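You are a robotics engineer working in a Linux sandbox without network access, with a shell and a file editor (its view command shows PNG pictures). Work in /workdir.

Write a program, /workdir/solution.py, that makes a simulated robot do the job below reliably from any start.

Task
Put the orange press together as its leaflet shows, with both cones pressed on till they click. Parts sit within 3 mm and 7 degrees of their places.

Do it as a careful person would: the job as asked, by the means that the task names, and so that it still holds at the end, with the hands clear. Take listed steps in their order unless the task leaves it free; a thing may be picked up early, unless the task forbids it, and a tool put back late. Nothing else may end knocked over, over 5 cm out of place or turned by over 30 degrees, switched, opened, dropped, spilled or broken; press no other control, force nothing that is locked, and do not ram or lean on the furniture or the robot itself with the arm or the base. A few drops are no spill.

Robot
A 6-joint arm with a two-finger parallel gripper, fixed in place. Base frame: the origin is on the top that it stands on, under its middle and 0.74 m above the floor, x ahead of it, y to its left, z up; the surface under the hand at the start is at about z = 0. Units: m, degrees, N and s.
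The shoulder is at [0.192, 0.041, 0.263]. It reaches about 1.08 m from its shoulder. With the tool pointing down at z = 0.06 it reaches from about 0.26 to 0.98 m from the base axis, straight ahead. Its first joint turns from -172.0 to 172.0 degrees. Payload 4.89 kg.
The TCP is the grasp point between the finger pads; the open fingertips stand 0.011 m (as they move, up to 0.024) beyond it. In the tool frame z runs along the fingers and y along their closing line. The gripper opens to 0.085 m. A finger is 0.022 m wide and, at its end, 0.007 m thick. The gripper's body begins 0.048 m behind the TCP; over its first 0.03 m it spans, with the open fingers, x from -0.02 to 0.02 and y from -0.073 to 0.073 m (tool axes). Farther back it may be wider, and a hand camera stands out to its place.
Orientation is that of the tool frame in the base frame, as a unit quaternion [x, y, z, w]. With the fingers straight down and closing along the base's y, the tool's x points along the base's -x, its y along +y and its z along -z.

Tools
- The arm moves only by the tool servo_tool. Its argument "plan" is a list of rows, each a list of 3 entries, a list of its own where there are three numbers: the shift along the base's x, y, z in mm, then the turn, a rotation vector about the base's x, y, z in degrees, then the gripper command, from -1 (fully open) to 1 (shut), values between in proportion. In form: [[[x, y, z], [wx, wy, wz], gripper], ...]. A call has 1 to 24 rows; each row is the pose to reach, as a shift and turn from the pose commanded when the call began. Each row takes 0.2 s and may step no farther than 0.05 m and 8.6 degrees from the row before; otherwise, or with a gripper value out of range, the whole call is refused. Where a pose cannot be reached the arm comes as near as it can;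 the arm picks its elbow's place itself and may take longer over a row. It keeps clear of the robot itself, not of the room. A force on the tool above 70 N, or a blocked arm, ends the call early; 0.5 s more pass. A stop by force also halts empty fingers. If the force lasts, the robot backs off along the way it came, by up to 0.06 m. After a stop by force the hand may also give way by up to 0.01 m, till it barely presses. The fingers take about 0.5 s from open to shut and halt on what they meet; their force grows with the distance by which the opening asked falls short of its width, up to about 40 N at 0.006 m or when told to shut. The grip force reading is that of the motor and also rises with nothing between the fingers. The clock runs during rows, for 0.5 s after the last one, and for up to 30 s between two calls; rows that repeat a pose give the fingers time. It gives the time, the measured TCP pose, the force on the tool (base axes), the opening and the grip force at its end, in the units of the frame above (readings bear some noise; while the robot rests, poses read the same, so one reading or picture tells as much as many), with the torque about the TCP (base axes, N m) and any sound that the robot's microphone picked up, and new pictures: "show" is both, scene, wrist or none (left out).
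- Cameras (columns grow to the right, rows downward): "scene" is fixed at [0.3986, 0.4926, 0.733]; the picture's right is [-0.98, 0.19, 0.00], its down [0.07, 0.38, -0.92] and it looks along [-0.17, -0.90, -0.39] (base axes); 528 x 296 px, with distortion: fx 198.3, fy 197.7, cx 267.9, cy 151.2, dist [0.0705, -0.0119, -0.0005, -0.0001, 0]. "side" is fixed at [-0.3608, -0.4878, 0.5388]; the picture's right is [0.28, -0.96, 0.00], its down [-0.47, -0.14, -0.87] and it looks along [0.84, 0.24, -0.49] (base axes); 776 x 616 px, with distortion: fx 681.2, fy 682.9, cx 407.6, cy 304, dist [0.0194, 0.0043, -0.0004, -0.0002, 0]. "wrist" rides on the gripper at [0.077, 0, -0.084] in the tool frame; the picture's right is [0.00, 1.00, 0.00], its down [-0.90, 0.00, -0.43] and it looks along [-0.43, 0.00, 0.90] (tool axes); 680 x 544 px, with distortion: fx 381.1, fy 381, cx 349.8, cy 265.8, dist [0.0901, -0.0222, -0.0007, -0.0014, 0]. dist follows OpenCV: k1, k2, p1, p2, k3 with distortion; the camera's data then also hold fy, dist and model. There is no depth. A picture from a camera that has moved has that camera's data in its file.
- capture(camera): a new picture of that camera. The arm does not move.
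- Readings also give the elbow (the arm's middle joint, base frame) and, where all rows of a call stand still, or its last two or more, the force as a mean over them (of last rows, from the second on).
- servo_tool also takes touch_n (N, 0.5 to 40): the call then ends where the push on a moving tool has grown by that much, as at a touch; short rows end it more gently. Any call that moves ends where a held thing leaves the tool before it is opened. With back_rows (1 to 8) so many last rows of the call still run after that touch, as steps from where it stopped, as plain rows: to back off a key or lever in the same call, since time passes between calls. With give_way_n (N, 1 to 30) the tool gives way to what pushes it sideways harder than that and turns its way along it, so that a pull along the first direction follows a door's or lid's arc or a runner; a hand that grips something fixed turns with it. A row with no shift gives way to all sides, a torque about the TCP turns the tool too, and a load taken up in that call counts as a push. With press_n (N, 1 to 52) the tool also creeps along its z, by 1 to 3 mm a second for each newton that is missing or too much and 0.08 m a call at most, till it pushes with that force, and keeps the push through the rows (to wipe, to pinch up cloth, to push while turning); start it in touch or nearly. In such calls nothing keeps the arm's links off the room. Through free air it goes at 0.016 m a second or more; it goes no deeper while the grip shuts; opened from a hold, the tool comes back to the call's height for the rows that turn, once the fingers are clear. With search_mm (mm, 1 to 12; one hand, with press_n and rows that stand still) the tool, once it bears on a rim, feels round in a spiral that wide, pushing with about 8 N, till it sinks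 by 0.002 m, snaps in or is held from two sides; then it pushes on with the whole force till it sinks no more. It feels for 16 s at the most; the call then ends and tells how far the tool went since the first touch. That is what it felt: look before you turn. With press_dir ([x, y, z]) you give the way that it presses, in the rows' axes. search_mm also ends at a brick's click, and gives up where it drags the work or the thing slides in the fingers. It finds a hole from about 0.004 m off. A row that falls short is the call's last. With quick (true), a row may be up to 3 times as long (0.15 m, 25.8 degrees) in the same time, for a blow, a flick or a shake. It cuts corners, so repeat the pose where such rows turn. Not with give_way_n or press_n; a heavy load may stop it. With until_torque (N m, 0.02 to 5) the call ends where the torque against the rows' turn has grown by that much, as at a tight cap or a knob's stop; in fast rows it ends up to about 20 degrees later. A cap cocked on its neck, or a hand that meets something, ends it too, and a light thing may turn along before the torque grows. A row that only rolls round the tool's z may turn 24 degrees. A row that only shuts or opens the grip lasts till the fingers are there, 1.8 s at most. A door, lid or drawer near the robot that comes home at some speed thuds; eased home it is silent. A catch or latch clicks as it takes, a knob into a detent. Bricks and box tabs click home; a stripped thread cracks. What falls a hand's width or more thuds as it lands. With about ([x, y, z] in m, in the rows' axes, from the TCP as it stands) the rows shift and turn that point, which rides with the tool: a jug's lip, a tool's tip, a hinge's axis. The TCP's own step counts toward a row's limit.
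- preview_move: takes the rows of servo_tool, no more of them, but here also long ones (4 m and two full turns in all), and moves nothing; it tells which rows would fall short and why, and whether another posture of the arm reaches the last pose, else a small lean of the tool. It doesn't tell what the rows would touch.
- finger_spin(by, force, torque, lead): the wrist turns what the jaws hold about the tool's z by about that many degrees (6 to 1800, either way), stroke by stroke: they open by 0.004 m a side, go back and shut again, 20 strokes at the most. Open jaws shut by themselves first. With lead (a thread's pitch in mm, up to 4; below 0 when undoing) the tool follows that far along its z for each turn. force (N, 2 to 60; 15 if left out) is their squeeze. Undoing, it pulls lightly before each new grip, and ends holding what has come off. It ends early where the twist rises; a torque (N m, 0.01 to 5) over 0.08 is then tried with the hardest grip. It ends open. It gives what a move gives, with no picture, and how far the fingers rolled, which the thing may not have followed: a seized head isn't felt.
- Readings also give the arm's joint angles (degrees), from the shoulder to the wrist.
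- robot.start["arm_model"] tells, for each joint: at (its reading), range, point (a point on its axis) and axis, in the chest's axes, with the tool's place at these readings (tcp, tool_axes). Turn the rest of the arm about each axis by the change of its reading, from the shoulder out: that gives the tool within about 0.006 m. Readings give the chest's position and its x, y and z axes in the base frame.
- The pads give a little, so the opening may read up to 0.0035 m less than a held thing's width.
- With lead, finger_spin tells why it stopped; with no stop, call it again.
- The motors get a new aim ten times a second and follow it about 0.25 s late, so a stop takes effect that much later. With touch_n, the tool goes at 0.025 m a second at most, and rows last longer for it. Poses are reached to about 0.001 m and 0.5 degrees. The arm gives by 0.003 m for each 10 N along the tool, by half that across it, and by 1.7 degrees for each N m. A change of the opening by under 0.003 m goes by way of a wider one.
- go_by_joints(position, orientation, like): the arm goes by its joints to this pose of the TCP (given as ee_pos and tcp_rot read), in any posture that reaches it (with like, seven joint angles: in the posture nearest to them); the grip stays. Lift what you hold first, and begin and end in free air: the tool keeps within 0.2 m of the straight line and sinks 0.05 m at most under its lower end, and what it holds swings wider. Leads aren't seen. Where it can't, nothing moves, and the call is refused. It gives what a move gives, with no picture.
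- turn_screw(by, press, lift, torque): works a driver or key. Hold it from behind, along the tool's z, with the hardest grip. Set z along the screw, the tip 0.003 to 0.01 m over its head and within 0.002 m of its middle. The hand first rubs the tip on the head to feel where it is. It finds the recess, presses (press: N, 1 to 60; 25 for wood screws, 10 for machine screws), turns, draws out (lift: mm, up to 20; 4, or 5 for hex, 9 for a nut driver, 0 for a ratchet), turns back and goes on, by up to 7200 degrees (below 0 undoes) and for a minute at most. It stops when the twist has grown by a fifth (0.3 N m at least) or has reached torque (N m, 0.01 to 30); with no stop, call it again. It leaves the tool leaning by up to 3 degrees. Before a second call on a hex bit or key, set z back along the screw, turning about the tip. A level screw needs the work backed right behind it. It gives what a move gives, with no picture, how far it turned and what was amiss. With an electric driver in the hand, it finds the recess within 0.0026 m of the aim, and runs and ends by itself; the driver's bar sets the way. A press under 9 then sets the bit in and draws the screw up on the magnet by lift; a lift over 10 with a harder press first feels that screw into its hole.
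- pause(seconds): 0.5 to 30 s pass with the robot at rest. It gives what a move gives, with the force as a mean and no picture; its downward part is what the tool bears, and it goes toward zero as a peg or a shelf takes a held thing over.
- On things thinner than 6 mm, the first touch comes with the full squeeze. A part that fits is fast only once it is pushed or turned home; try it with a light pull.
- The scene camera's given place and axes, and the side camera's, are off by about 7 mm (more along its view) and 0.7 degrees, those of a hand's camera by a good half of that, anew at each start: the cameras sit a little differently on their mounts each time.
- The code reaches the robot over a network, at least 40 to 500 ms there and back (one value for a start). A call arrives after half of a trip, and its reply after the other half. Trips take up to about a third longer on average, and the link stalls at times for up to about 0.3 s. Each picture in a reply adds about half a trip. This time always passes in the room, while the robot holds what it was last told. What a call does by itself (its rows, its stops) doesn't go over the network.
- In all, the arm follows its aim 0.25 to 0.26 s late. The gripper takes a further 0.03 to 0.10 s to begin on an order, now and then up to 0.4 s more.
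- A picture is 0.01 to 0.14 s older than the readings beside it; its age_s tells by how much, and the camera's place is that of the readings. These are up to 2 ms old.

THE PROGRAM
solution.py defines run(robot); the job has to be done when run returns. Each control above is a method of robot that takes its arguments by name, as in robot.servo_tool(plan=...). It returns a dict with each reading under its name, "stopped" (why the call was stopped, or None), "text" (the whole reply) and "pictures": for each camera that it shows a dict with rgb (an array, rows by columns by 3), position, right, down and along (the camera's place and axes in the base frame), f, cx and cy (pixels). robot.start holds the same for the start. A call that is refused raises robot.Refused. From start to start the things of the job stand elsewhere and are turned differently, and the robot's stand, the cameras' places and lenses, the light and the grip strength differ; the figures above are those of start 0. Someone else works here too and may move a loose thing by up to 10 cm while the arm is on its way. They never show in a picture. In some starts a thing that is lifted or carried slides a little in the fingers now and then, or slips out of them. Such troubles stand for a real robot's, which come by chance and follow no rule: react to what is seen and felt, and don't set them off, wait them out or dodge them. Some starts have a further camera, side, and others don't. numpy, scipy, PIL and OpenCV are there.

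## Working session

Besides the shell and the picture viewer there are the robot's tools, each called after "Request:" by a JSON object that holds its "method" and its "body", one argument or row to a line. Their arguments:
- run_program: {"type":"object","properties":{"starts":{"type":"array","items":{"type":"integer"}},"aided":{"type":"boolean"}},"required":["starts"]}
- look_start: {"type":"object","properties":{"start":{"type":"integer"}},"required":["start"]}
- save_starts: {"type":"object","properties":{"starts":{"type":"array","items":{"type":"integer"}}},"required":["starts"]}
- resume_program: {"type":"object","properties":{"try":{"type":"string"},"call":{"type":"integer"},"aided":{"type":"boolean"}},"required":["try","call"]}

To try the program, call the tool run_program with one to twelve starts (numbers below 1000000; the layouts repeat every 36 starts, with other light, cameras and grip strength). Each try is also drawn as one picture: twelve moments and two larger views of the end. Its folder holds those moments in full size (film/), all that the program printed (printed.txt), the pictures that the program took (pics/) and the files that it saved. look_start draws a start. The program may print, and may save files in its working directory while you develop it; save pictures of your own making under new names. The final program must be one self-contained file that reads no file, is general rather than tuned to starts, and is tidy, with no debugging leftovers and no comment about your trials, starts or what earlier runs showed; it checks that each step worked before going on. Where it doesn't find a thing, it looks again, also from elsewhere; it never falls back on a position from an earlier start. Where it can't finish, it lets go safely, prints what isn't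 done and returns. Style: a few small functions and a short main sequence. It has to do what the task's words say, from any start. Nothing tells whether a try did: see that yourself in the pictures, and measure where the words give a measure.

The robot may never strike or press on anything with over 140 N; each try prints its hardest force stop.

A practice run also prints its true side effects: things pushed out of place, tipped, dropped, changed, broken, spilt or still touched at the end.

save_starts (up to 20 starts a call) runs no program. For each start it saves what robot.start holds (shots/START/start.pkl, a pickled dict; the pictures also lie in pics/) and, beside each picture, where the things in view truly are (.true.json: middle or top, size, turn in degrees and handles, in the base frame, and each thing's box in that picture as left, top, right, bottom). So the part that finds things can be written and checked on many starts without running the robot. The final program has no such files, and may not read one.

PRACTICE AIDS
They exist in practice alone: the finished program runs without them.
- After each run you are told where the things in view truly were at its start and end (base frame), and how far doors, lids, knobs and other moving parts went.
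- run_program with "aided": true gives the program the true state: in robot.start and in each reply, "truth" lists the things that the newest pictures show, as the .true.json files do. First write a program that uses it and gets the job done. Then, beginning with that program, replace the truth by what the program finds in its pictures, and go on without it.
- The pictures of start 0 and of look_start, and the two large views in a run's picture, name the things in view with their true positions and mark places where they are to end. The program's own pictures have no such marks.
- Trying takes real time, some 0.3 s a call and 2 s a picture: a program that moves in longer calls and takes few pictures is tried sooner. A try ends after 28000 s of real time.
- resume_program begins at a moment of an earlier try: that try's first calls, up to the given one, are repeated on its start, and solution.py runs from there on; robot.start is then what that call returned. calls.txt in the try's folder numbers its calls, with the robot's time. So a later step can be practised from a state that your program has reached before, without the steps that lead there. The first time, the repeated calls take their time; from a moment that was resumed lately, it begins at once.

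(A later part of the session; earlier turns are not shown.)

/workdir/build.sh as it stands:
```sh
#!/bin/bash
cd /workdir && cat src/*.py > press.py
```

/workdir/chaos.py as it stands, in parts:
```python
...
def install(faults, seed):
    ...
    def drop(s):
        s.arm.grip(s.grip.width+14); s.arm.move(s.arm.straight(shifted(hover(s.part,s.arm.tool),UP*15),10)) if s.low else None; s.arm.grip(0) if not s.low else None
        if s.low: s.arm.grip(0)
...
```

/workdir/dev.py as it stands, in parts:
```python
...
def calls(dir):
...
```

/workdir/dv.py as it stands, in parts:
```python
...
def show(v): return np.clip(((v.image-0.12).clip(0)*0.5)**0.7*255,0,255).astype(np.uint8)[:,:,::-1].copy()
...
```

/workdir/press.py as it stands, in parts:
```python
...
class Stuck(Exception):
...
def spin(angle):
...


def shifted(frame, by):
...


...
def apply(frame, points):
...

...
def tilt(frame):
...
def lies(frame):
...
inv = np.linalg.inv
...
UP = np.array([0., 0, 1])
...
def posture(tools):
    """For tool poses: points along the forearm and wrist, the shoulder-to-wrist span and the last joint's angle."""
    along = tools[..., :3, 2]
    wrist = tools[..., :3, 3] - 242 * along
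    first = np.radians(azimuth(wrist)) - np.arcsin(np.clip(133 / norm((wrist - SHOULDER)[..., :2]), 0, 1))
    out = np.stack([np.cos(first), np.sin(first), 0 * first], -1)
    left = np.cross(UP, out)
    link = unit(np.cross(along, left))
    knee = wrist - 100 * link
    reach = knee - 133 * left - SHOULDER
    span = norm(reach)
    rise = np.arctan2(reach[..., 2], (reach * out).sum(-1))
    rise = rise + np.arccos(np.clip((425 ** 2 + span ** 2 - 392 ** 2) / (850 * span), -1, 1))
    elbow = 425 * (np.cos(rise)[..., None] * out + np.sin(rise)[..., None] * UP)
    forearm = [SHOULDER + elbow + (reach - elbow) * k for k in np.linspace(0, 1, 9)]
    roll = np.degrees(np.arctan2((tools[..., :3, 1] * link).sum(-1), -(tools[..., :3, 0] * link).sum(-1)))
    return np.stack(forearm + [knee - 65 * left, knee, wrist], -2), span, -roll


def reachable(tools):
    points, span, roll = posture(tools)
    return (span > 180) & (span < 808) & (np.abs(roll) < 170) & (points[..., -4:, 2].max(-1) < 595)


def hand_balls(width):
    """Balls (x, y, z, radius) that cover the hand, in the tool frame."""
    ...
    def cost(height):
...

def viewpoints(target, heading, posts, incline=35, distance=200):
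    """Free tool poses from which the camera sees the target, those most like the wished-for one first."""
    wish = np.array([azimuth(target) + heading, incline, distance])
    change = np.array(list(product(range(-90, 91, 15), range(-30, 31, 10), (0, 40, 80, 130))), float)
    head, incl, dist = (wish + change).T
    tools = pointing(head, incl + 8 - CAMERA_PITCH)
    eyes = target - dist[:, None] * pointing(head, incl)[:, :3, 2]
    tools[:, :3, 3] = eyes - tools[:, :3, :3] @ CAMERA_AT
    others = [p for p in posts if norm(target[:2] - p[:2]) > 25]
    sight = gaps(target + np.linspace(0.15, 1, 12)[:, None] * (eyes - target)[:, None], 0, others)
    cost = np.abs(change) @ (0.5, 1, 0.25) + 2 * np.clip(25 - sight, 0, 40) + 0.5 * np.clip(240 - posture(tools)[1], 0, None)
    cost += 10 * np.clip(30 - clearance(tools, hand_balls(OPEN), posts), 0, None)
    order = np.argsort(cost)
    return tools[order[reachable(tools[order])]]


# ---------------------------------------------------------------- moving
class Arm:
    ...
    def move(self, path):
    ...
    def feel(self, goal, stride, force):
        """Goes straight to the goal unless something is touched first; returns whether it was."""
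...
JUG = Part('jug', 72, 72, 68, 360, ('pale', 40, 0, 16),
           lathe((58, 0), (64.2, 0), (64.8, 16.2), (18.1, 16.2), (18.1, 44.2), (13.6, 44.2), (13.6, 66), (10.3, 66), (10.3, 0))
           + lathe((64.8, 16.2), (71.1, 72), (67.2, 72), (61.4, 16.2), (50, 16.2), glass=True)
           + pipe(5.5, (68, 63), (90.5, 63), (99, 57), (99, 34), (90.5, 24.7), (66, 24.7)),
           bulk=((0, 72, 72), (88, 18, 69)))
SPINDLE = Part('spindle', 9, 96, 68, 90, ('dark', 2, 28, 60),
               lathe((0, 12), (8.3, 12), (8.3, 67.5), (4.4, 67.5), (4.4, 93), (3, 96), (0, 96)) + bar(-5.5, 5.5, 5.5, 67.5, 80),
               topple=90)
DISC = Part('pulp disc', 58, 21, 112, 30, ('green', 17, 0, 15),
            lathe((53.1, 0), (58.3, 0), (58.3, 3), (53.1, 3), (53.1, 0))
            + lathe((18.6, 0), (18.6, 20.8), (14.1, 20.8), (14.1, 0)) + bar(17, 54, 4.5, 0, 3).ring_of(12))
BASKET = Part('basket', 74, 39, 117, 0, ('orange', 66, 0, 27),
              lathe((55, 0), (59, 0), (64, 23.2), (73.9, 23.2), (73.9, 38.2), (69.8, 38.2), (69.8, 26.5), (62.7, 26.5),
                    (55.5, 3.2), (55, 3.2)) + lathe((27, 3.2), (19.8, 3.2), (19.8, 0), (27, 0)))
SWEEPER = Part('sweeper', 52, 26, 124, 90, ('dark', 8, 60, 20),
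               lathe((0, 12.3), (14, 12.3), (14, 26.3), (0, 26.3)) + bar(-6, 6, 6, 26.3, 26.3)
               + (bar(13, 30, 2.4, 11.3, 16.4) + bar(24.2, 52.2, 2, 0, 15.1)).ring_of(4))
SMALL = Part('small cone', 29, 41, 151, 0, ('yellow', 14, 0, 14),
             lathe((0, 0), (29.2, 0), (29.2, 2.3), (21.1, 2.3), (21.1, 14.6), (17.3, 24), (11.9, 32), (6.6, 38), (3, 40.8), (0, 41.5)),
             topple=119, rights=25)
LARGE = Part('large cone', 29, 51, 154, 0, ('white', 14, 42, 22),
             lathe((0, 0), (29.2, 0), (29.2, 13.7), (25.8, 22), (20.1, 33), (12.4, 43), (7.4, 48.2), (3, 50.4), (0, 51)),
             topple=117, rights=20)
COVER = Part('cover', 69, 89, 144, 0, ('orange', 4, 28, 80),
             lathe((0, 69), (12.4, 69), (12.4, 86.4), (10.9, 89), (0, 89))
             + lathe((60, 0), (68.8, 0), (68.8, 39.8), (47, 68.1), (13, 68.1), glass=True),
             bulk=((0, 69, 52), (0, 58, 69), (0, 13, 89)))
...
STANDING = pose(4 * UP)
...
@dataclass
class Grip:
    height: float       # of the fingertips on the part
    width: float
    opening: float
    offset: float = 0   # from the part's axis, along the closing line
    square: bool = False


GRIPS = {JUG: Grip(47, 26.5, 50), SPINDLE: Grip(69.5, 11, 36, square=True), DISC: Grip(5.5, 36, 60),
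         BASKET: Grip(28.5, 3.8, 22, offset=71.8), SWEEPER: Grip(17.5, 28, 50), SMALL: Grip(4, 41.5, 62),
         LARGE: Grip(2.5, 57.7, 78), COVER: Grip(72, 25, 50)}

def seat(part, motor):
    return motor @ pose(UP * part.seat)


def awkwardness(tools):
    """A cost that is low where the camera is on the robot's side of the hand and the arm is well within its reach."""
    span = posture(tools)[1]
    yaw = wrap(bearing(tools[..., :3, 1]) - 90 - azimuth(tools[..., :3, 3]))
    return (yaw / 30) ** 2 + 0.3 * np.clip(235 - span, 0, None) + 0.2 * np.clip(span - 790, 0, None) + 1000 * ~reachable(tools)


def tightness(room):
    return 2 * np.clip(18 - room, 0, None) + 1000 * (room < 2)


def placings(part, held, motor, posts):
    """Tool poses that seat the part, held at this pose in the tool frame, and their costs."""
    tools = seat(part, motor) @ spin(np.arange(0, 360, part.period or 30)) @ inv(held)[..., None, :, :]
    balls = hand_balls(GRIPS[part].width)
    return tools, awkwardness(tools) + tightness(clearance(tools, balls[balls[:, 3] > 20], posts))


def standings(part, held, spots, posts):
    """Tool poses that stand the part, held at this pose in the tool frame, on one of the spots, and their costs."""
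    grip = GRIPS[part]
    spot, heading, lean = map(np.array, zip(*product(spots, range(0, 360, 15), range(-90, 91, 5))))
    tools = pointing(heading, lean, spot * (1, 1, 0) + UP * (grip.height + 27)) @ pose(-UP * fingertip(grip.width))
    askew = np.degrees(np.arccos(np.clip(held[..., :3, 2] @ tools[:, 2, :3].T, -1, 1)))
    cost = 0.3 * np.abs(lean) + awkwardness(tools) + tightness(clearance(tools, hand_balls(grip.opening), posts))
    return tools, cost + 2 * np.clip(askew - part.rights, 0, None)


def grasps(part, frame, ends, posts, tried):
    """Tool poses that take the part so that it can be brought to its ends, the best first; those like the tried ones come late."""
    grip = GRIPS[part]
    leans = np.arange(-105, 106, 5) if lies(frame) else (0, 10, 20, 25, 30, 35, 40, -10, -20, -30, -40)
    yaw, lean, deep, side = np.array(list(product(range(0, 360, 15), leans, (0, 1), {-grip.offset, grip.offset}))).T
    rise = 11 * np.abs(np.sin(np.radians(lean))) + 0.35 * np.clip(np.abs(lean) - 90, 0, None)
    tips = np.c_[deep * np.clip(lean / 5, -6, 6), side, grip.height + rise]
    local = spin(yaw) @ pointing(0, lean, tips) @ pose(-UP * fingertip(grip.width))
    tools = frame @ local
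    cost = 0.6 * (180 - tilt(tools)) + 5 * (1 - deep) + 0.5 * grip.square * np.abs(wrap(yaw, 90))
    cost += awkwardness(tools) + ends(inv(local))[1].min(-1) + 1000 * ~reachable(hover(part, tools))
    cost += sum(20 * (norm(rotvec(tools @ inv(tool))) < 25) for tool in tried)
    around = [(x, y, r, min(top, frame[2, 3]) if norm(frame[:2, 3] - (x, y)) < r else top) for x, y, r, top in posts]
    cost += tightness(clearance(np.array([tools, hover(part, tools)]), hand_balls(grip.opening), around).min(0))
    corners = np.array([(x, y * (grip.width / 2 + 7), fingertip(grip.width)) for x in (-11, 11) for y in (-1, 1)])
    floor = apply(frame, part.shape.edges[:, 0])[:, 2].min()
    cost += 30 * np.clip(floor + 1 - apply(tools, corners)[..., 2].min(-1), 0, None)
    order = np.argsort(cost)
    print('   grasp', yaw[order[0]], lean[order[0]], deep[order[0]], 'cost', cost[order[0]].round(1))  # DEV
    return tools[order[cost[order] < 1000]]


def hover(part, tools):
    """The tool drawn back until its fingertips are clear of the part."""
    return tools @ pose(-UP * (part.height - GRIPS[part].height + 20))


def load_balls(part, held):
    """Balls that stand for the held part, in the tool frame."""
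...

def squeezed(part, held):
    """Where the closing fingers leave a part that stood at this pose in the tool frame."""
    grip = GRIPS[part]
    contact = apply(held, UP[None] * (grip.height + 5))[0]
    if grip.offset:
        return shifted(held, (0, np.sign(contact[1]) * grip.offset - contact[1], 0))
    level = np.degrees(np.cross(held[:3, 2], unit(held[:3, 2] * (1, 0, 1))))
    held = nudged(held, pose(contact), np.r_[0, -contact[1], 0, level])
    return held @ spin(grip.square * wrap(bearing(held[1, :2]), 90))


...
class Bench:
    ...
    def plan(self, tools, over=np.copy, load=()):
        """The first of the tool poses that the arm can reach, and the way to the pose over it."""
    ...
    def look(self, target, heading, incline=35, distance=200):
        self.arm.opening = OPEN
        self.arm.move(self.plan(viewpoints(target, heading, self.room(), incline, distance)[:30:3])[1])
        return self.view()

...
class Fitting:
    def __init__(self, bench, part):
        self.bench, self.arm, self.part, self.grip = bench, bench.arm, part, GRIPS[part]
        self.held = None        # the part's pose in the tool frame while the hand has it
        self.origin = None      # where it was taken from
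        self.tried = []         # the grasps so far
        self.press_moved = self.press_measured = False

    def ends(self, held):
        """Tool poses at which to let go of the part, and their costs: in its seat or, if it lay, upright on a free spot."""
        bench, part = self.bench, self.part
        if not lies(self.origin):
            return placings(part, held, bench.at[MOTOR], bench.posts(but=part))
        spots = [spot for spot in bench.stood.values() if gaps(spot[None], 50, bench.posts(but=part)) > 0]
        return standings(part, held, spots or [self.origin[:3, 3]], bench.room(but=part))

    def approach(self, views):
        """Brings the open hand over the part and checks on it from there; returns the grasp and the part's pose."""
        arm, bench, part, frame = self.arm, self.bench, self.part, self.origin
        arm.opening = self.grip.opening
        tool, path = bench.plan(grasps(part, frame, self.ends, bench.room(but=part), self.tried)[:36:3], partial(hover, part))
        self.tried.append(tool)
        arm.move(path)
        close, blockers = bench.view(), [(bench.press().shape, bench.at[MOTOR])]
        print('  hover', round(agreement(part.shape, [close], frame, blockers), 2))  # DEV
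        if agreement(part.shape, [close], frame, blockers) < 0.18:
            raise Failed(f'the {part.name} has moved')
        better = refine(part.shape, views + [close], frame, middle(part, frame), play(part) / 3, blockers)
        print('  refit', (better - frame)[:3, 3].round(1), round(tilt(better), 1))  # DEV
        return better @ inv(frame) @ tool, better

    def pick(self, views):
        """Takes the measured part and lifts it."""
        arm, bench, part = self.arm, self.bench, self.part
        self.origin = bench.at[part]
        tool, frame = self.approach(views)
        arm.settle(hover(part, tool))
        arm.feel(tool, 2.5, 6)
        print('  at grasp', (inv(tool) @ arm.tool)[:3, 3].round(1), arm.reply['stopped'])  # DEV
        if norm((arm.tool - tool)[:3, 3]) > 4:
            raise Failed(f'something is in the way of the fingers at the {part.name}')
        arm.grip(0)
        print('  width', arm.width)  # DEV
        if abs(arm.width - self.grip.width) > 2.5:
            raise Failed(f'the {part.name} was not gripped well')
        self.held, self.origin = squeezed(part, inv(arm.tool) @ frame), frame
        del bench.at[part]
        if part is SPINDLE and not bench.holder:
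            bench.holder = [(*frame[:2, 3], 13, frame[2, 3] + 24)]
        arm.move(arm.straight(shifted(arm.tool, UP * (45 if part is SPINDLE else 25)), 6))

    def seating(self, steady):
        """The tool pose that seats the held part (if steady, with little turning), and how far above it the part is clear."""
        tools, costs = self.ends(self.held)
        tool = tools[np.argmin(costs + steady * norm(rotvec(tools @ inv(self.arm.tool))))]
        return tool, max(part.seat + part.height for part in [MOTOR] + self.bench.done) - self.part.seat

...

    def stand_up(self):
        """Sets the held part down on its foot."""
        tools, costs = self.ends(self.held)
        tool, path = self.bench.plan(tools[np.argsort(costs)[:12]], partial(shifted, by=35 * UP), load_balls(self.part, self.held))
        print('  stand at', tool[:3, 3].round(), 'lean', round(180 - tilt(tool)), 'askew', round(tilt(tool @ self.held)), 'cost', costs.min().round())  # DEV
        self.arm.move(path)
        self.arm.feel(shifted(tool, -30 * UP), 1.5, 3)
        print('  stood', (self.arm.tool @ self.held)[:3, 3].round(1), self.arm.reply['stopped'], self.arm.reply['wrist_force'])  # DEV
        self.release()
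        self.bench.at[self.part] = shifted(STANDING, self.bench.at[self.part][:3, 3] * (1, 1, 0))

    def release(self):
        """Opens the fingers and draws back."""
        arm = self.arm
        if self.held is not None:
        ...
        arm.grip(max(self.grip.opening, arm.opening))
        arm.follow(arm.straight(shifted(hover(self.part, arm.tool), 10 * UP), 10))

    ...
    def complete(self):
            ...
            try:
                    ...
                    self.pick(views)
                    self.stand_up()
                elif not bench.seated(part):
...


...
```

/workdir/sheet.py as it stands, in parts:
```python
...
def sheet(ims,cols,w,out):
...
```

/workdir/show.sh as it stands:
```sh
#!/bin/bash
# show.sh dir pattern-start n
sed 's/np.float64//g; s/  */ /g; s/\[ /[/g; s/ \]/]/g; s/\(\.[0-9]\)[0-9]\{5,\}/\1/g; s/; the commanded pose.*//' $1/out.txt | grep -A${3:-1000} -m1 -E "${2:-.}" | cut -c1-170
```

```bash
cd /workdir && python3 sm.py runs/022* | cut -c1-600; ./show.sh runs/022_start37 "== small" 70
```

```text
022_start36 real 549 cpu 72 worst 1.0/0.6 ['cover:slid3/2q0.29'] lowq []
022_start37 real 540 cpu 86 worst 1.0/1.2 ['small:FAULT', 'small:the fingers are empty.', 'small:the hand cannot get there.', 'small:the hand cannot get there.', 'small:the hand cannot get there.', 'small:the hand cannot get there.', 'small:the hand cannot get there.', 'small:the hand cannot get there.', 'small:the hand cannot get there.', 'small:the hand cannot get there.', 'small:the hand cannot get there.', 'small:the hand cannot get there.', 'small:the hand cannot get there.', 'Stopped: the small cone could not be put on. Not in place: small cone, large cone, cover'] lowq []
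022_start38 real 355 cpu 76 worst 0.7/0.2 ['spind:FAULT', 'spind:the fingers are empty.', 'spind:the hand cannot get there.', 'spind:the hand cannot get there.', 'spind:the hand cannot get there.', 'spind:the hand cannot get there.', 'spind:the hand cannot get there.', 'spind:the hand cannot get there.', 'spind:the hand cannot get there.', 'spind:the hand cannot get there.', 'spind:the hand cannot get there.', 'spind:the hand cannot get there.', 'spind:the hand cannot get there.', 'Stopped: the spindle could not be put on. Not in place: spindle, pulp disc, basket, sweepe'] lowq []
022_start39 real 442 cpu 79 worst 0.6/0.1 ['spind:FAULT', 'spind:the fingers are empty.', 'spind:the spindle was not gripped well.', 'spind:FAULT', 'spind:the fingers are empty.', 'spind:the hand cannot get there.', 'spind:the hand cannot get there.', 'spind:the hand cannot get there.', 'spind:the hand cannot get there.', 'spind:the hand cannot get there.', 'spind:the hand cannot get there.', 'spind:the hand cannot get there.', 'spind:the hand cannot get there.', 'Stopped: the spindle could not be put on. Not in place: spindle, pulp disc, basket, sweepe'] lowq []
== small cone 403.5
 spot small cone [98. -510. 3.] [97.1 -509. 5.] 9.1 0.54
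 measured [97.1 -509. 5.] 9.1 -0.4 [0.49 0.55]
 grasp 240 10 1 cost 2.9
 hover 0.56
 refit [-0.1 0. 0.1] 9.0
 at grasp [-0.2 -0.4 -1.1] None
 width 41.7
FAULT topple
topple at [397. -454. 92.]
Trying again: the fingers are empty.
Trying again: the hand cannot get there.
Trying again: the hand cannot get there.
Trying again: the hand cannot get there.
Trying again: the hand cannot get there.
Trying again: the hand cannot get there.
Trying again: the hand cannot get there.
Trying again: the hand cannot get there.
Trying again: the hand cannot get there.
Trying again: the hand cannot get there.
Trying again: the hand cannot get there.
Trying again: the hand cannot get there.
Stopped: the small cone could not be put on. Not in place: small cone, large cone, cover
real 540 cpu 86
```

```bash
cd /workdir && ./show.sh runs/022_start38 "== spindle" 26; ./show.sh runs/022_start39 "== spindle" 60
```

```text
== spindle 135.3
 spot spindle [364. -266. 9.] [365.9 -266. 7.4] 0.3 0.47
 measured [365.9 -266. 7.4] 0.3 89.0 [0.43 0.46]
 grasp 270 0 1 cost 3.4
 hover 0.41
 refit [-0.2 0.3 0.] 0.1
 at grasp [-0.2 -0.1 0.1] None
 width 11.0
FAULT topple
topple at [417. -240. 135.]
Trying again: the fingers are empty.
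 spot spindle [437. -238. 108.] [442.4 -235.8 98.2] 23.8 0.03
 spot spindle [434. -372. 12.] [432.6 -369.4 10.] 89.4 0.21
 spot spindle [442. -232. 12.] [444.3 -233.4 15.9] 88.9 0.35
 spot spindle [369. -335. 12.] [367.2 -337.4 9.5] 90.0 0.16
 spot spindle [421. -453. 12.] [420.6 -455.2 19.9] 91.3 0.18
 spot spindle [407. -350. 12.] [401.3 -349.4 14.8] 89.3 0.21
 spot spindle [437. -355. 12.] [444.1 -350.8 8.3] 87.3 0.0
 spot spindle [444. -233. 16.] [444.5 -234.2 14.9] 89.4 0.48
 measured [444.5 -234.2 14.9] 89.4 -86.0 [0.42 0.46]
 grasp 60 -65 0 cost 1123.3
Trying again: the hand cannot get there.
 spot spindle [444. -234. 15.] [444.1 -233.6 15.7] 89.8 0.45
 measured [444.1 -233.6 15.7] 89.8 -85.7 [0.43 0.41]
 grasp 60 -70 0 cost 1120.7
Trying again: the hand cannot get there.
 spot spindle [444. -234. 16.] [444.4 -233.7 15.4] 89.6 0.45
== spindle 146.2
 spot spindle [377. -279. 10.] [378.5 -277. 8.1] 0.2 0.49
 measured [378.5 -277. 8.1] 0.2 89.9 [0.45 0.47]
 grasp 270 0 1 cost 2.4
 hover 0.46
 refit [-0.2 0.1 0.2] 0.0
 at grasp [-0.8 -0.3 -0.2] None
 width 10.9
FAULT topple
topple at [427. -306. 133.]
Trying again: the fingers are empty.
 spot spindle [438. -288. 106.] [440.8 -284.9 106.9] 24.4 0.09
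 spot spindle [248. -203. 60.] [259.6 -222.4 56.2] 5.4 0.0
 spot spindle [258. -203. 74.] [249.8 -210.3 67.] 4.4 0.24
 spot spindle [495. -314. 12.] [494. -309.6 17.8] 88.8 0.52
 spot spindle [494. -310. 18.] [494.1 -312.4 9.3] 82.5 0.46
 measured [494.1 -312.4 9.3] 82.5 -78.5 [0.5 0.38]
 grasp 150 -80 1 cost 87.7
 hover 0.41
 refit [0. 0. -0.3] 82.1
 at grasp [-0.7 -0.6 -1.2] stopped in row 19: the force on the tool changed by as much as was asked
 width 15.4
Trying again: the spindle was not gripped well.
 spot spindle [494. -312. 9.] [493.9 -313.8 6.6] 80.3 0.52
 measured [493.9 -313.8 6.6] 80.3 -81.0 [0.56 0.42]
 grasp 105 -85 1 cost 88.9
 hover 0.46
 refit [0.2 -0. -0.1] 80.4
 at grasp [0.5 0.7 -2.1] None
 width 11.2
 stand at [747. -260. 99.] lean 85 askew 0 cost 41.0
 stood [760. -248.2 9.] stopped in row 10: the force on the tool changed by as much as was asked
 spot spindle [760. -248. 4.] [760.4 -248.4 8.4] 0.4 0.55
 measured [760.4 -248.4 8.4] 0.4 43.3 [0.52 0.53]
 grasp 270 0 1 cost 1.5
 hover 0.44
 refit [0. 0. 0.1] 0.4
 at grasp [0.4 -0.6 -0.7] None
 width 11.4
FAULT topple
topple at [389. -177. 143.]
Trying again: the fingers are empty.
 spot spindle [369. -174. 115.] [367.7 -169.7 110.1] 24.6 0.05
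 spot spindle [350. -172. 12.] [353.4 -172.1 8.7] 90.8 0.62
 spot spindle [353. -172. 9.] [353.4 -172.1 8.9] 90.4 0.54
 measured [353.4 -172.1 8.9] 90.4 -98.9 [0.43 0.61]
 grasp 150 90 0 cost 1137.7
Trying again: the hand cannot get there.
 spot spindle [353. -172. 9.] [353.4 -171.9 8.9] 90.3 0.53
 measured [353.4 -171.9 8.9] 90.3 -98.8 [0.42 0.61]
 grasp 150 85 0 cost 1137.4
Trying again: the hand cannot get there.
 spot spindle [353. -172. 9.] [353.5 -171.9 9.] 90.3 0.55
 measured [353.5 -171.9 9.] 90.3 -101.9 [0.42 0.62]
 grasp 150 90 0 cost 1144.2
Trying again: the hand cannot get there.
 spot spindle [353. -172. 9.] [353.2 -171.8 8.7] 90.3 0.53
 measured [353.2 -171.8 8.7] 90.3 -104.1 [0.42 0.6]
 grasp 60 85 0 cost 1133.1
Trying again: the hand cannot get there.
 spot spindle [353. -172. 9.] [353.1 -171.8 9.2] 90.3 0.54
```

```bash
cd /workdir && python3 - <<'E'
import dev,numpy as np
np.set_printoptions(suppress=True,precision=1,linewidth=200)
C=dev.calls('runs/022_start37/log')
i=[k for k,c in enumerate(C) if c[1]=='preview_move' and 'would fall short' in c[3].get('text','')]
print(i[:20])
for n,name,k,r,tag in C[i[0]-8:i[0]+14]:
    if name=='preview_move': print(n,r['text'][:260].replace('\n',' '))
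    else: print(n,len(k['plan']),1000*np.array(r['ee_pos']),r.get('joint angles') or r.get('joint_angles'),r['stopped'])
print(C[5][3].keys())
E
cat sheet.py | head -30
```

```text
[225, 226, 227, 228, 229, 230, 231, 232, 233, 234, 237, 238, 239, 240, 241, 242, 243, 244, 245, 246]
217 5 [  95.6 -509.5   59.4] [-102.2, 27.1, 0.0, 124.4, 153.8, 88.0, 18.5] None
218 every row is in reach
219 16 [ 396.2 -455.7   90.7] [-94.4, 49.2, 0.0, 129.4, 175.9, 12.7, 86.9] None
220 1 [ 396.1 -455.8   90.5] [-94.4, 49.2, 0.0, 129.4, 175.8, 12.7, 86.8] None
221 7 [ 339.5 -450.6  119.2] [-102.1, 35.5, 0.0, 132.0, 134.9, 15.1, 56.2] None
222 1 [ 339.5 -450.7  119.1] [-102.0, 35.5, 0.0, 132.0, 134.9, 15.1, 56.2] None
223 1 [ 339.5 -450.7  119.1] [-102.0, 35.5, 0.0, 132.0, 134.9, 15.1, 56.2] None
224 7 [ 286.6 -448.5  141.6] [-109.2, 28.6, 0.0, 130.0, 108.9, 19.9, 38.2] None
225 would fall short: row 1, 2, 3, 4, 5, 6, 7, 8, 9 (row 1: the arm would meet the robot's body; short by 0.031 m and 0.0 degrees; another posture of the arm reaches the last pose)
226 would fall short: row 1, 2, 3, 4, 5, 6, 7, 8, 9, 10 (row 1: the arm would meet the robot's body; short by 0.031 m and 0.0 degrees; another posture of the arm reaches the last pose)
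227 would fall short: row 1, 2, 3, 4, 5, 6, 7, 8 (row 1: the arm would meet the robot's body; short by 0.031 m and 0.0 degrees; another posture of the arm reaches the last pose)
228 would fall short: row 1, 2, 3, 4, 5, 6, 7, 8, 9 (row 1: the arm would meet the robot's body; short by 0.031 m and 0.0 degrees; another posture of the arm reaches the last pose)
229 would fall short: row 1, 2, 3, 4, 5, 6, 7, 8, 9 (row 1: the arm would meet the robot's body; short by 0.031 m and 0.0 degrees; another posture of the arm reaches the last pose)
230 would fall short: row 1, 2, 3, 4, 5, 6, 7, 8, 9, 10, 11, 12 (row 1: the arm would meet the robot's body; short by 0.031 m and 0.0 degrees; another posture of the arm reaches the last pose)
231 would fall short: row 1, 2, 3, 4, 5, 6, 7, 8, 9, 10 (row 1: the arm would meet the robot's body; short by 0.031 m and 0.0 degrees; another posture of the arm reaches the last pose)
232 would fall short: row 1, 2, 3, 4, 5, 6, 7, 8, 9, 10, 11, 12 (row 1: the arm would meet the robot's body; short by 0.031 m and 0.0 degrees; another posture of the arm reaches the last pose)
233 would fall short: row 1, 2, 3, 4, 5, 6, 7, 8 (row 1: the arm would meet the robot's body; short by 0.031 m and 0.0 degrees; another posture of the arm reaches the last pose)
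234 would fall short: row 1, 2, 3, 4, 5, 6, 7, 8, 9, 10, 11 (row 1: the arm would meet the robot's body; short by 0.031 m and 0.0 degrees; another posture of the arm reaches the last pose)
235 1 [ 286.9 -448.4  141.5] [-109.2, 28.7, 0.0, 129.9, 108.9, 19.9, 38.2] None
236 7 [ 286.9 -448.4  141.5] [-109.2, 28.7, 0.0, 129.9, 108.9, 19.9, 38.2] None
237 would fall short: row 1, 2, 3, 4, 5, 6, 7, 8, 9 (row 1: the arm would meet the robot's body; short by 0.032 m and 0.0 degrees; another posture of the arm reaches the last pose)
238 would fall short: row 1, 2, 3, 4, 5, 6, 7, 8, 9 (row 1: the arm would meet the robot's body; short by 0.032 m and 0.0 degrees; another posture of the arm reaches the last pose)
dict_keys(['stopped', 'text', 'time', 'ee_pos', 'tcp_rot', 'wrist_force', 'moment', 'width', 'gripper_force', 'joint angles', 'elbow', "joints allow a turn about the tool's z of", 'chest position', 'chest axes', 'pictures'])
import cv2,numpy as np,pickle,sys
def sheet(ims,cols,w,out):
    ims=[cv2.resize(i,(w,int(w*i.shape[0]/i.shape[1])),interpolation=cv2.INTER_AREA) for i in ims]
    h=max(i.shape[0] for i in ims)
    rows=(len(ims)+cols-1)//cols
    S=np.zeros((rows*h,cols*w,3),np.uint8)
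    for k,i in enumerate(ims): S[(k//cols)*h:(k//cols)*h+i.shape[0],(k%cols)*w:(k%cols+1)*w]=i
    cv2.imwrite(out,S)
if __name__=='__main__':
    for c,ss,cols,w,o in [('side',[2,6,9,14,20,23,27,29,35],3,600,'s_side.png'),('wrist',[2,6,9,14,20,23,27,29,35],3,560,'s_wrist.png')]:
        ims=[]
        for s in ss:
            i=cv2.imread(f'shots/{s}/pics/000_{c}.png'); cv2.putText(i,str(s),(10,30),0,1,(0,0,255),2); ims.append(i)
        sheet(ims,cols,w,o)
```

```bash
cd /workdir && python3 - <<'E'
import glob,cv2,sheet
ims=[]
for d in ('022_start38','022_start39'):
    f=sorted(glob.glob(f'runs/{d}/log/v*.png'))[-2:]; ims+=[cv2.imread(x) for x in f]
sheet.sheet(ims,4,400,'a.png')
E
```

```text
(no output)
```

View /workdir/a.png

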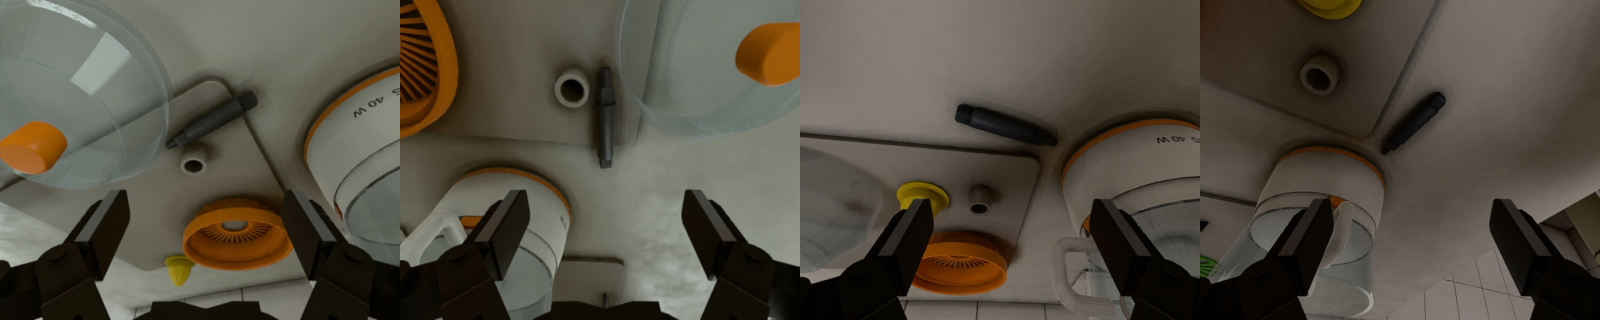

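```bash
cd /workdir && python3 - <<'E'
def sub(f,a,b,n=1):
    s=open(f).read(); assert s.count(a)==n,(f,a,s.count(a)); open(f,'w').write(s.replace(a,b))
f='src/b_arm.py'
sub(f,'''the shoulder-to-wrist span and the last joint's angle."""''','''the shoulder-to-wrist span, the last joint's angle,
    and how nearly the hand lines up with the wrist's axis."""''')
sub(f,"-2), span, -roll\n","-2), span, -roll, np.abs((along * left).sum(-1))\n")
sub(f,'''    points, span, roll = posture(tools)
    return (span > 180) & (span < 808) & (np.abs(roll) < 170) & (points''','''    points, span, roll, lined_up = posture(tools)
    return (span > 180) & (span < 808) & (np.abs(roll) < 170) & (lined_up < 0.8) & (points''')
sub(f,'''    order = np.argsort(cost)
    return tools[order[reachable(tools[order])]]
''','''    return ranked(tools[reachable(tools)], cost[reachable(tools)])
''')
sub(f,'''def viewpoints(''','''def ranked(tools, costs):
    """Up to a dozen of the tool poses, the cheapest first, without their closest neighbours in cost."""
    return tools[np.argsort(costs)[:36:3]]


def viewpoints(''')
f='src/h_grasp.py'
sub(f,'''class Grip:
''','''class Grip:
    part: Part
''')
s=open(f).read(); a=s.index('GRIPS = {'); b=s.index('def seat(')
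s=s[:a]+'''GRIPS = [Grip(JUG, 47, 26.5, 50), Grip(SPINDLE, 69.5, 11, 36, square=True), Grip(DISC, 5.5, 36, 60),
         Grip(BASKET, 28.5, 3.8, 22, offset=71.8), Grip(SWEEPER, 17.5, 28, 50), Grip(SMALL, 4, 41.5, 62),
         Grip(LARGE, 2.5, 57.7, 78), Grip(COVER, 72, 25, 50)]
RESCUE_GRIPS = [Grip(SPINDLE, 40, 16.6, 30), Grip(SPINDLE, 12, 16.6, 30)]
NEVER = 1000            # the cost of what cannot be done


'''+s[b:]
open(f,'w').write(s)
sub(f,'+ 1000 * ~reachable(tools)','+ NEVER * ~reachable(tools)')
sub(f,'+ 1000 * (room < 2)','+ NEVER * (room < 2)')
sub(f,'+ 1000 * ~reachable(hover(part, tools))','+ NEVER * ~reachable(hover(grip, tools))')
sub(f,'''def placings(part, held, motor, posts):''','''def placings(grip, held, motor, posts):''')
sub(f,'''    tools = seat(part, motor) @ spin(np.arange(0, 360, part.period or 30)) @ inv(held)[..., None, :, :]
    balls = hand_balls(GRIPS[part].width)''','''    tools = seat(grip.part, motor) @ spin(np.arange(0, 360, grip.part.period or 30)) @ inv(held)[..., None, :, :]
    balls = hand_balls(grip.width)''')
sub(f,'''def standings(part, held, spots, posts):
    """Tool poses that stand the part, held at this pose in the tool frame, on one of the spots, and their costs."""
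    grip = GRIPS[part]
''','''def standings(grip, held, spots, posts):
    """Tool poses that stand the held part on one of the spots, or at a pinch lay it there, and their costs."""
''')
sub(f,'''    return tools, cost + 2 * np.clip(askew - part.rights, 0, None)''','''    return tools, cost + 6 * np.minimum(np.clip(askew - grip.part.rights, 0, None), 25 + np.abs(askew - grip.part.topple))''')
sub(f,'''def grasps(part, frame, ends, posts, tried):
    """Tool poses that take the part so that it can be brought to its ends, the best first; those like the tried ones come late."""
    grip = GRIPS[part]
''','''def grasps(grip, frame, ends, posts, tried):
    """Tool poses that take the part so that it can be brought to its ends, and their costs; those like the tried ones cost more."""
''')
sub(f,"ends(inv(local))[1]","ends(grip, inv(local))[1]")
sub(f,"hover(part, tools)]), hand","hover(grip, tools)]), hand")
sub(f,"apply(frame, part.shape.edges","apply(frame, grip.part.shape.edges")
sub(f,'''    order = np.argsort(cost)
    print('   grasp', yaw[order[0]], lean[order[0]], deep[order[0]], 'cost', cost[order[0]].round(1))  # DEV
    return tools[order[cost[order] < 1000]]
''','''    k = np.argmin(cost); print('   grasp', grip.height, yaw[k], lean[k], deep[k], 'cost', cost[k].round(1))  # DEV
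    return tools[cost < NEVER], cost[cost < NEVER]
''')
sub(f,"def hover(part, tools):","def hover(grip, tools):")
sub(f,"(part.height - GRIPS[part].height + 20)","(grip.part.height - grip.height + 20)")
sub(f,'''def squeezed(part, held):''','''def squeezed(grip, held):''')
sub(f,'''    grip = GRIPS[part]
    contact''','''    contact''')
f='src/i_job.py'
sub(f,"incline, distance)[:30:3])[1])","incline, distance))[1])")
sub(f,'''        self.bench, self.arm, self.part, self.grip = bench, bench.arm, part, GRIPS[part]
''','''        self.bench, self.arm, self.part = bench, bench.arm, part
        self.grips = [grip for grip in GRIPS + RESCUE_GRIPS if grip.part is part]
        self.grip = self.grips[0]
''')
sub(f,"def ends(self, held):","def ends(self, grip, held):")
sub(f,"placings(part, held,","placings(grip, held,")
sub(f,"standings(part, held,","standings(grip, held,")
sub(f,'''    def approach(self, views):''','''    def choose_grasps(self):
        """Settles on the grip that suits the part's pose best; returns tool poses for it."""
        grips, room = self.grips if lies(self.origin) else self.grips[:1], self.bench.room(but=self.part)
        options = [(grip, *grasps(grip, self.origin, self.ends, room, self.tried)) for grip in grips]
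        self.grip, tools, costs = min(options, key=lambda option: option[2].min(initial=NEVER))
        return ranked(tools, costs)

    def approach(self, views):''')
sub(f,'''        arm.opening = self.grip.opening
        tool, path = bench.plan(grasps(part, frame, self.ends, bench.room(but=part), self.tried)[:36:3], partial(hover, part))
''','''        tools = self.choose_grasps()
        arm.opening = self.grip.opening
        tool, path = bench.plan(tools, partial(hover, self.grip))
''')
sub(f,"hover(part, tool))","hover(self.grip, tool))")
sub(f,"squeezed(part,","squeezed(self.grip,")
sub(f,"self.ends(self.held)","self.ends(self.grip, self.held)",2)
sub(f,"hover(self.part, arm.tool)","hover(self.grip, arm.tool)")
s=open(f).read(); a=s.index('    def stand_up('); b=s.index('    def release(')
s=s[:a]+'''    def set_down(self):
        """Puts the held part on a free spot, on its foot if the hand can lean far enough."""
        arm, bench, part = self.arm, self.bench, self.part
        tool, path = bench.plan(ranked(*self.ends(self.grip, self.held)), partial(shifted, by=35 * UP), load_balls(part, self.held))
        print('  stand at', tool[:3, 3].round(), 'lean', round(180 - tilt(tool)), 'askew', round(tilt(tool @ self.held)))  # DEV
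        arm.move(path)
        arm.feel(shifted(tool, UP * (10 - tool[2, 3])), 1.5, 3)
        print('  stood', (self.arm.tool @ self.held)[:3, 3].round(1), self.arm.reply['stopped'], self.arm.reply['wrist_force'])  # DEV
        self.release()
        if not lies(bench.at[part]):
            bench.at[part] = shifted(STANDING, bench.at[part][:3, 3] * (1, 1, 0))

'''+s[b:]
s=s.replace('self.stand_up()','self.set_down()')
open(f,'w').write(s)
s=open('chaos.py').read().replace('hover(s.part,','hover(s.grip,'); open('chaos.py','w').write(s)
E
./build.sh; python3 -c "import press"; grep -n "GRIPS\[" press.py
```

```text
(no output)
```

Request:
{"method": "run_program", "body": {
  "starts": [37,38,39]
}}

```text
start 37: the program ran to its end; ended at 1152 s after 558 calls; force stops 0; side effects: none; picture: runs/023_start37/film.png
truly, at the start (base frame, m): press motor middle [0.536, -0.343, 0.04], turned 172.0 degrees; juice jug middle [0.772, -0.152, 0.042], turned -179.0 degrees; drive spindle middle [0.365, -0.267, 0.056], turned -179.0 degrees; pulp disc middle [0.925, -0.369, 0.019], turned -40.0 degrees; strainer basket middle [0.345, -0.533, 0.024], turned -84.0 degrees; pulp sweeper middle [0.737, -0.387, 0.021], turned 165.0 degrees; dust cover middle [0.271, -0.269, 0.053], turned 93.0 degrees; small cone middle [0.094, -0.512, 0.025], turned 158.0 degrees; large cone middle [0.931, -0.187, 0.034], turned -8.0 degrees; parts board middle [0.267, -0.353, 0.016], turned -179.0 degrees
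truly, at the end (base frame, m): press motor middle [0.536, -0.343, 0.04], turned 172.0 degrees; juice jug middle [0.519, -0.341, 0.104], turned 172.0 degrees; drive spindle middle [0.536, -0.343, 0.116], turned 172.0 degrees; pulp disc middle [0.536, -0.343, 0.123], turned -68.0 degrees; strainer basket middle [0.536, -0.344, 0.136], turned -59.0 degrees; pulp sweeper middle [0.537, -0.343, 0.137], turned 171.0 degrees; dust cover middle [0.271, -0.269, 0.053], turned 93.0 degrees; small cone middle [0.536, -0.343, 0.171], turned -172.0 degrees; large cone middle [0.614, -0.174, 0.021], turned -67.0 degrees; parts board middle [0.267, -0.353, 0.016], turned -179.0 degrees

start 38: the program ran to its end; ended at 440 s after 219 calls; force stops 0; side effects: none; picture: runs/023_start38/film.png
truly, at the start (base frame, m): press motor middle [0.534, -0.342, 0.04], turned -179.0 degrees; juice jug middle [0.539, -0.138, 0.036], turned 80.0 degrees; drive spindle middle [0.366, -0.266, 0.056], turned -180.0 degrees; pulp disc middle [0.875, -0.414, 0.019], turned 180.0 degrees; strainer basket middle [0.341, -0.417, 0.027], turned -180.0 degrees; pulp sweeper middle [0.758, -0.205, 0.021], turned -82.0 degrees; dust cover middle [0.325, -0.166, 0.05], turned 86.0 degrees; small cone middle [0.195, -0.49, 0.029], turned 17.0 degrees; large cone middle [0.928, -0.187, 0.032], turned -136.0 degrees; parts board middle [0.266, -0.351, 0.016], turned -180.0 degrees
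truly, at the end (base frame, m): press motor middle [0.534, -0.342, 0.04], turned -179.0 degrees; juice jug middle [0.515, -0.342, 0.104], turned -179.0 degrees; drive spindle middle [0.669, 0.01, 0.009], turned 52.0 degrees; pulp disc middle [0.875, -0.413, 0.019], turned -180.0 degrees; strainer basket middle [0.341, -0.417, 0.027], turned -180.0 degrees; pulp sweeper middle [0.758, -0.205, 0.021], turned -81.0 degrees; dust cover middle [0.325, -0.166, 0.05], turned 86.0 degrees; small cone middle [0.195, -0.49, 0.029], turned 17.0 degrees; large cone middle [0.928, -0.187, 0.032], turned -135.0 degrees; parts board middle [0.266, -0.351, 0.016], turned -180.0 degrees

start 39: the program ran to its end; ended at 715 s after 327 calls; force stops 0; side effects: none; picture: runs/023_start39/film.png
truly, at the start (base frame, m): press motor middle [0.535, -0.232, 0.04], turned 175.0 degrees; juice jug middle [0.748, -0.249, 0.044], turned -159.0 degrees; drive spindle middle [0.378, -0.277, 0.056], turned 180.0 degrees; pulp disc middle [0.882, -0.417, 0.019], turned -179.0 degrees; strainer basket middle [0.352, -0.428, 0.027], turned 180.0 degrees; pulp sweeper middle [0.717, -0.425, 0.021], turned -159.0 degrees; dust cover middle [0.198, -0.291, 0.053], turned 180.0 degrees; small cone middle [0.312, -0.293, 0.029], turned 178.0 degrees; large cone middle [0.924, -0.252, 0.034], turned -6.0 degrees; parts board middle [0.79, -0.338, 0.004], turned -179.0 degrees; orange press leaflet middle [0.79, -0.58, 0.133], turned -179.0 degrees; parts board middle [0.277, -0.362, 0.016], turned 180.0 degrees
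truly, at the end (base frame, m): press motor middle [0.535, -0.232, 0.04], turned 174.0 degrees; juice jug middle [0.517, -0.231, 0.104], turned 176.0 degrees; drive spindle middle [0.76, -0.242, 0.016], turned 75.0 degrees; pulp disc middle [0.884, -0.417, 0.019], turned -179.0 degrees; strainer basket middle [0.35, -0.431, 0.027], turned 179.0 degrees; pulp sweeper middle [0.719, -0.425, 0.021], turned -158.0 degrees; dust cover middle [0.198, -0.291, 0.053], turned 180.0 degrees; small cone middle [0.312, -0.293, 0.029], turned 178.0 degrees; large cone middle [0.926, -0.252, 0.034], turned -6.0 degrees; parts board middle [0.277, -0.362, 0.016], turned 180.0 degrees
```

```bash
cd /workdir; ./show.sh runs/023_start37 "== small" 170 | grep -vE "^ (spot|hover|refit|topple)" | cut -c1-120 | paste -sd'|' | sed 's/stopped in row [0-9]*: the force on the tool[^|]*/T/g; s/| /|/g' | sed 's/FAULT/\nFAULT/g'
```

```text
== small cone 456.6|measured [97.1 -508.8 5.] 9.3 -0.6 [0.49 0.54]|grasp 4 240 10 1 cost 2.9|at grasp [-0.2 -0.7 0.6] None|width 42.1|
FAULT topple|topple at [239. -392. 107.]|Trying again: the fingers are empty.|measured [311.3 -436.1 36.1] 121.7 -30.0 [0.59 0.45]|grasp 4 180 -85 1 cost 46.4|at grasp [0.2 -0.1 -2.] None|width 41.3|stand at [116. -515. 42.] lean 60 askew 25|stood [105.6 -511.2 11.8] T|measured [108.7 -513.9 4.9] 9.8 -0.3 [0.49 0.55]|grasp 4 270 10 1 cost 3.1|at grasp [-0.6 0.6 0.4] None|width 41.6|
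FAULT topple|topple at [362. -387. 67.]|Trying again: the fingers are empty.|measured [289.9 -422.1 36.2] 121.8 -131.9 [0.44 0.59]|grasp 4 180 -90 1 cost 74.7|at grasp [-1.1 -0.8 0.9] None|width 41.4|stand at [790. -175. 41.] lean 65 askew 25|stood [788.1 -168.3 14.4] T|measured [786.8 -160.5 5.7] 10.9 0.1 [0.63 0.55]|grasp 4 300 -10 1 cost 5.5|at grasp [-1.4 0.3 0.5] None|width 41.5|
FAULT topple|topple at [294. -432. 105.]|Trying again: the fingers are empty.|measured [318.1 -436.6 35.4] 122.1 162.0 [0.57 0.71]|grasp 4 0 70 1 cost 46.6|at grasp [-0.8 0.8 0.1] None|width 41.9|stand at [774. -150. 47.] lean 45 askew 25|stood [777. -150.7 16.4] T|measured [763.9 -144.9 0.6] 0.5 0.0 [0.57 0.5]|grasp 4 0 0 1 cost 0.4|at grasp [0.2 0.9 0.6] None|width 42.1|in hand [0.6 0.3 -0.4] [-0.9 0.2 0.] 0.53|in hand [2. 0.4 -2.8] [-0.3 -8. -0.] 0.54|press seen 0.34 0.39 [-0.5 -0.6]|lowered [0.3 -1.2 0.5] True snap 42.1|measured [536.7 -343. 150.8] 0.9 -37.9 [0.54 0.51]|check [0.1 0.4 -0.2] 0.9 -0.3|== large cone 879.6|measured [933.8 -181.5 7.7] 14.1 -0.5 [0.67 0.66]|grasp 2.5 30 10 1 cost 7.6|at grasp [0.1 -1.6 0.6] None|width 58.1|
FAULT topple|topple at [665. -224. 86.]|Trying again: the fingers are empty.|measured [551.5 -304.3 7.9] 16.3 0.8 [0.24 0.36]|grasp 2.5 285 25 1 cost 58.4|Trying again: the large cone has moved.|Stopped: the large cone was not found. Not in place: large cone, cover|real 1021 cpu 196
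```

```bash
cd /workdir && cat > ev.sh <<'E'
#!/bin/bash
# ev.sh dir pattern n : events on few lines
./show.sh $1 "$2" ${3:-300} | grep -vE "^ (spot|hover|refit|topple|press seen)" | sed 's/stopped in row [0-9]*: the force on the tool changed by as much as was asked/T/g; s/Trying again: /!!/' | cut -c1-110 | paste -sd'|' | sed 's/| /|/g; s/FAULT/\nFAULT/g; s/==/\n==/g'
E
chmod +x ev.sh; ./ev.sh runs/023_start38 "== spindle" 60; ./ev.sh runs/023_start39 "== spindle" 150
```

```text
== spindle 136.2|measured [365.6 -265.8 8.1] 0.4 179.8 [0.44 0.45]|grasp 69.5 180 0 1 cost 3.5|at grasp [0.1 1.1 -0.4] None|width 11.2|
FAULT topple|topple at [417. -240. 135.]|!!the fingers are empty.|measured [441.9 -232.6 15.4] 89.4 -82.0 [0.41 0.41]|grasp 69.5 90 -65 0 cost 1114.9|grasp 40 75 -80 0 cost 87.2|grasp 12 90 -70 0 cost 99.7|at grasp [-0.2 -0.1 -0.9] None|width 16.8|stand at [555. -167. 71.] lean 80 askew 0|!!the fingers are empty.|Stopped: the spindle could not be measured. Not in place: spindle, pulp disc, basket, sweeper, small cone, lar|real 387 cpu 106

== spindle 146.7|measured [378.8 -277.5 8.1] 0.3 91.0 [0.44 0.49]|grasp 69.5 270 0 1 cost 2.6|at grasp [-0.4 0.3 -0.8] None|width 11.4|
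FAULT topple|topple at [427. -306. 133.]|!!the fingers are empty.|measured [616.9 -434.4 8.] 89.0 175.0 [0.28 0.33]|grasp 69.5 150 -60 0 cost 131.2|grasp 40 135 -60 0 cost 111.2|grasp 12 135 -55 0 cost 71.6|at grasp [-0.5 0.2 -7.7] T|!!something is in the way of the fingers at the spindle.|measured [616.8 -434.2 7.7] 90.0 175.1 [0.25 0.34]|grasp 69.5 330 55 0 cost 178.4|grasp 40 135 -60 0 cost 128.0|grasp 12 135 -55 0 cost 102.2|at grasp [-1.2 0.8 -8.4] T|!!something is in the way of the fingers at the spindle.|measured [616.5 -432.5 8.7] 91.4 175.8 [0.26 0.33]|grasp 69.5 150 -90 0 cost 185.7|grasp 40 315 65 0 cost 151.0|grasp 12 315 55 0 cost 110.3|at grasp [15.3 -2.5 -17.3] stopped in row 2: the arm was blocked (forearm on something outside)|!!something is in the way of the fingers at the spindle.|measured [616.5 -433.7 8.4] 92.5 174.7 [0.29 0.32]|grasp 69.5 120 -95 0 cost 181.4|grasp 40 120 -90 1 cost 165.9|grasp 12 120 -55 0 cost 124.9|at grasp [-19.2 3.3 -23.8] stopped in row 20: the arm was blocked (forearm on something outside)|!!something is in the way of the fingers at the spindle.|measured [616.8 -431.7 8.3] 93.5 174.8 [0.27 0.32]|grasp 69.5 120 -90 0 cost 178.9|grasp 40 300 60 0 cost 159.8|grasp 12 300 55 0 cost 138.6|at grasp [8.5 -2.8 -11.2] None|!!something is in the way of the fingers at the spindle.|measured [616.2 -433.8 9.] 94.1 174.6 [0.29 0.34]|grasp 69.5 120 -90 0 cost 180.7|grasp 40 120 -60 0 cost 165.8|grasp 12 120 -55 0 cost 142.4|!!the spindle has moved.|measured [615.8 -433.9 10.2] 95.2 174.6 [0.29 0.33]|grasp 69.5 120 -90 0 cost 181.9|grasp 40 105 -100 1 cost 163.2|grasp 12 300 55 0 cost 158.3|!!the spindle has moved.|measured [615.2 -433.8 12.1] 96.9 175.1 [0.29 0.34]|grasp 69.5 120 -95 0 cost 180.7|grasp 40 285 90 1 cost 171.8|grasp 12 105 -90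 1 cost 161.9|at grasp [-0.1 1.2 -2.9] None|width 16.9|stand at [764. -244. 63.] lean 0 askew 89|stood [785.8 -249.4 20.] T|measured [796.5 -251.9 15.7] 89.0 -100.1 [0.46 0.48]|grasp 69.5 210 65 0 cost 154.2|grasp 40 195 60 0 cost 129.7|grasp 12 15 -60 0 cost 101.6|at grasp [-0.3 -0.4 0.3] None|!!the fingers are empty.|measured [688.2 -315. 17.] 90.4 57.4 [0.5 0.51]|grasp 69.5 180 70 0 cost 134.6|grasp 40 180 65 0 cost 129.0|grasp 12 180 65 0 cost 133.5|at grasp [0.2 -0.9 -0.4] None|width 16.6|stand at [755. -261. 81.] lean 55 askew 10|stood [760.6 -251. 9.2] T|measured [737.6 -237.9 16.7] 90.6 160.2 [0.51 0.64]|grasp 69.5 345 90 1 cost 165.2|grasp 40 345 90 1 cost 158.1|grasp 12 345 90 1 cost 158.5|at grasp [-0.4 -0.3 -0.4] None|width 16.4|stand at [764. -244. 91.] lean 0 askew 90|stood [715. -229.7 15.6] T|Stopped: the spindle could not be put on. Not in place: spindle, pulp disc, basket, sweeper, small cone, large|real 536 cpu 101
```

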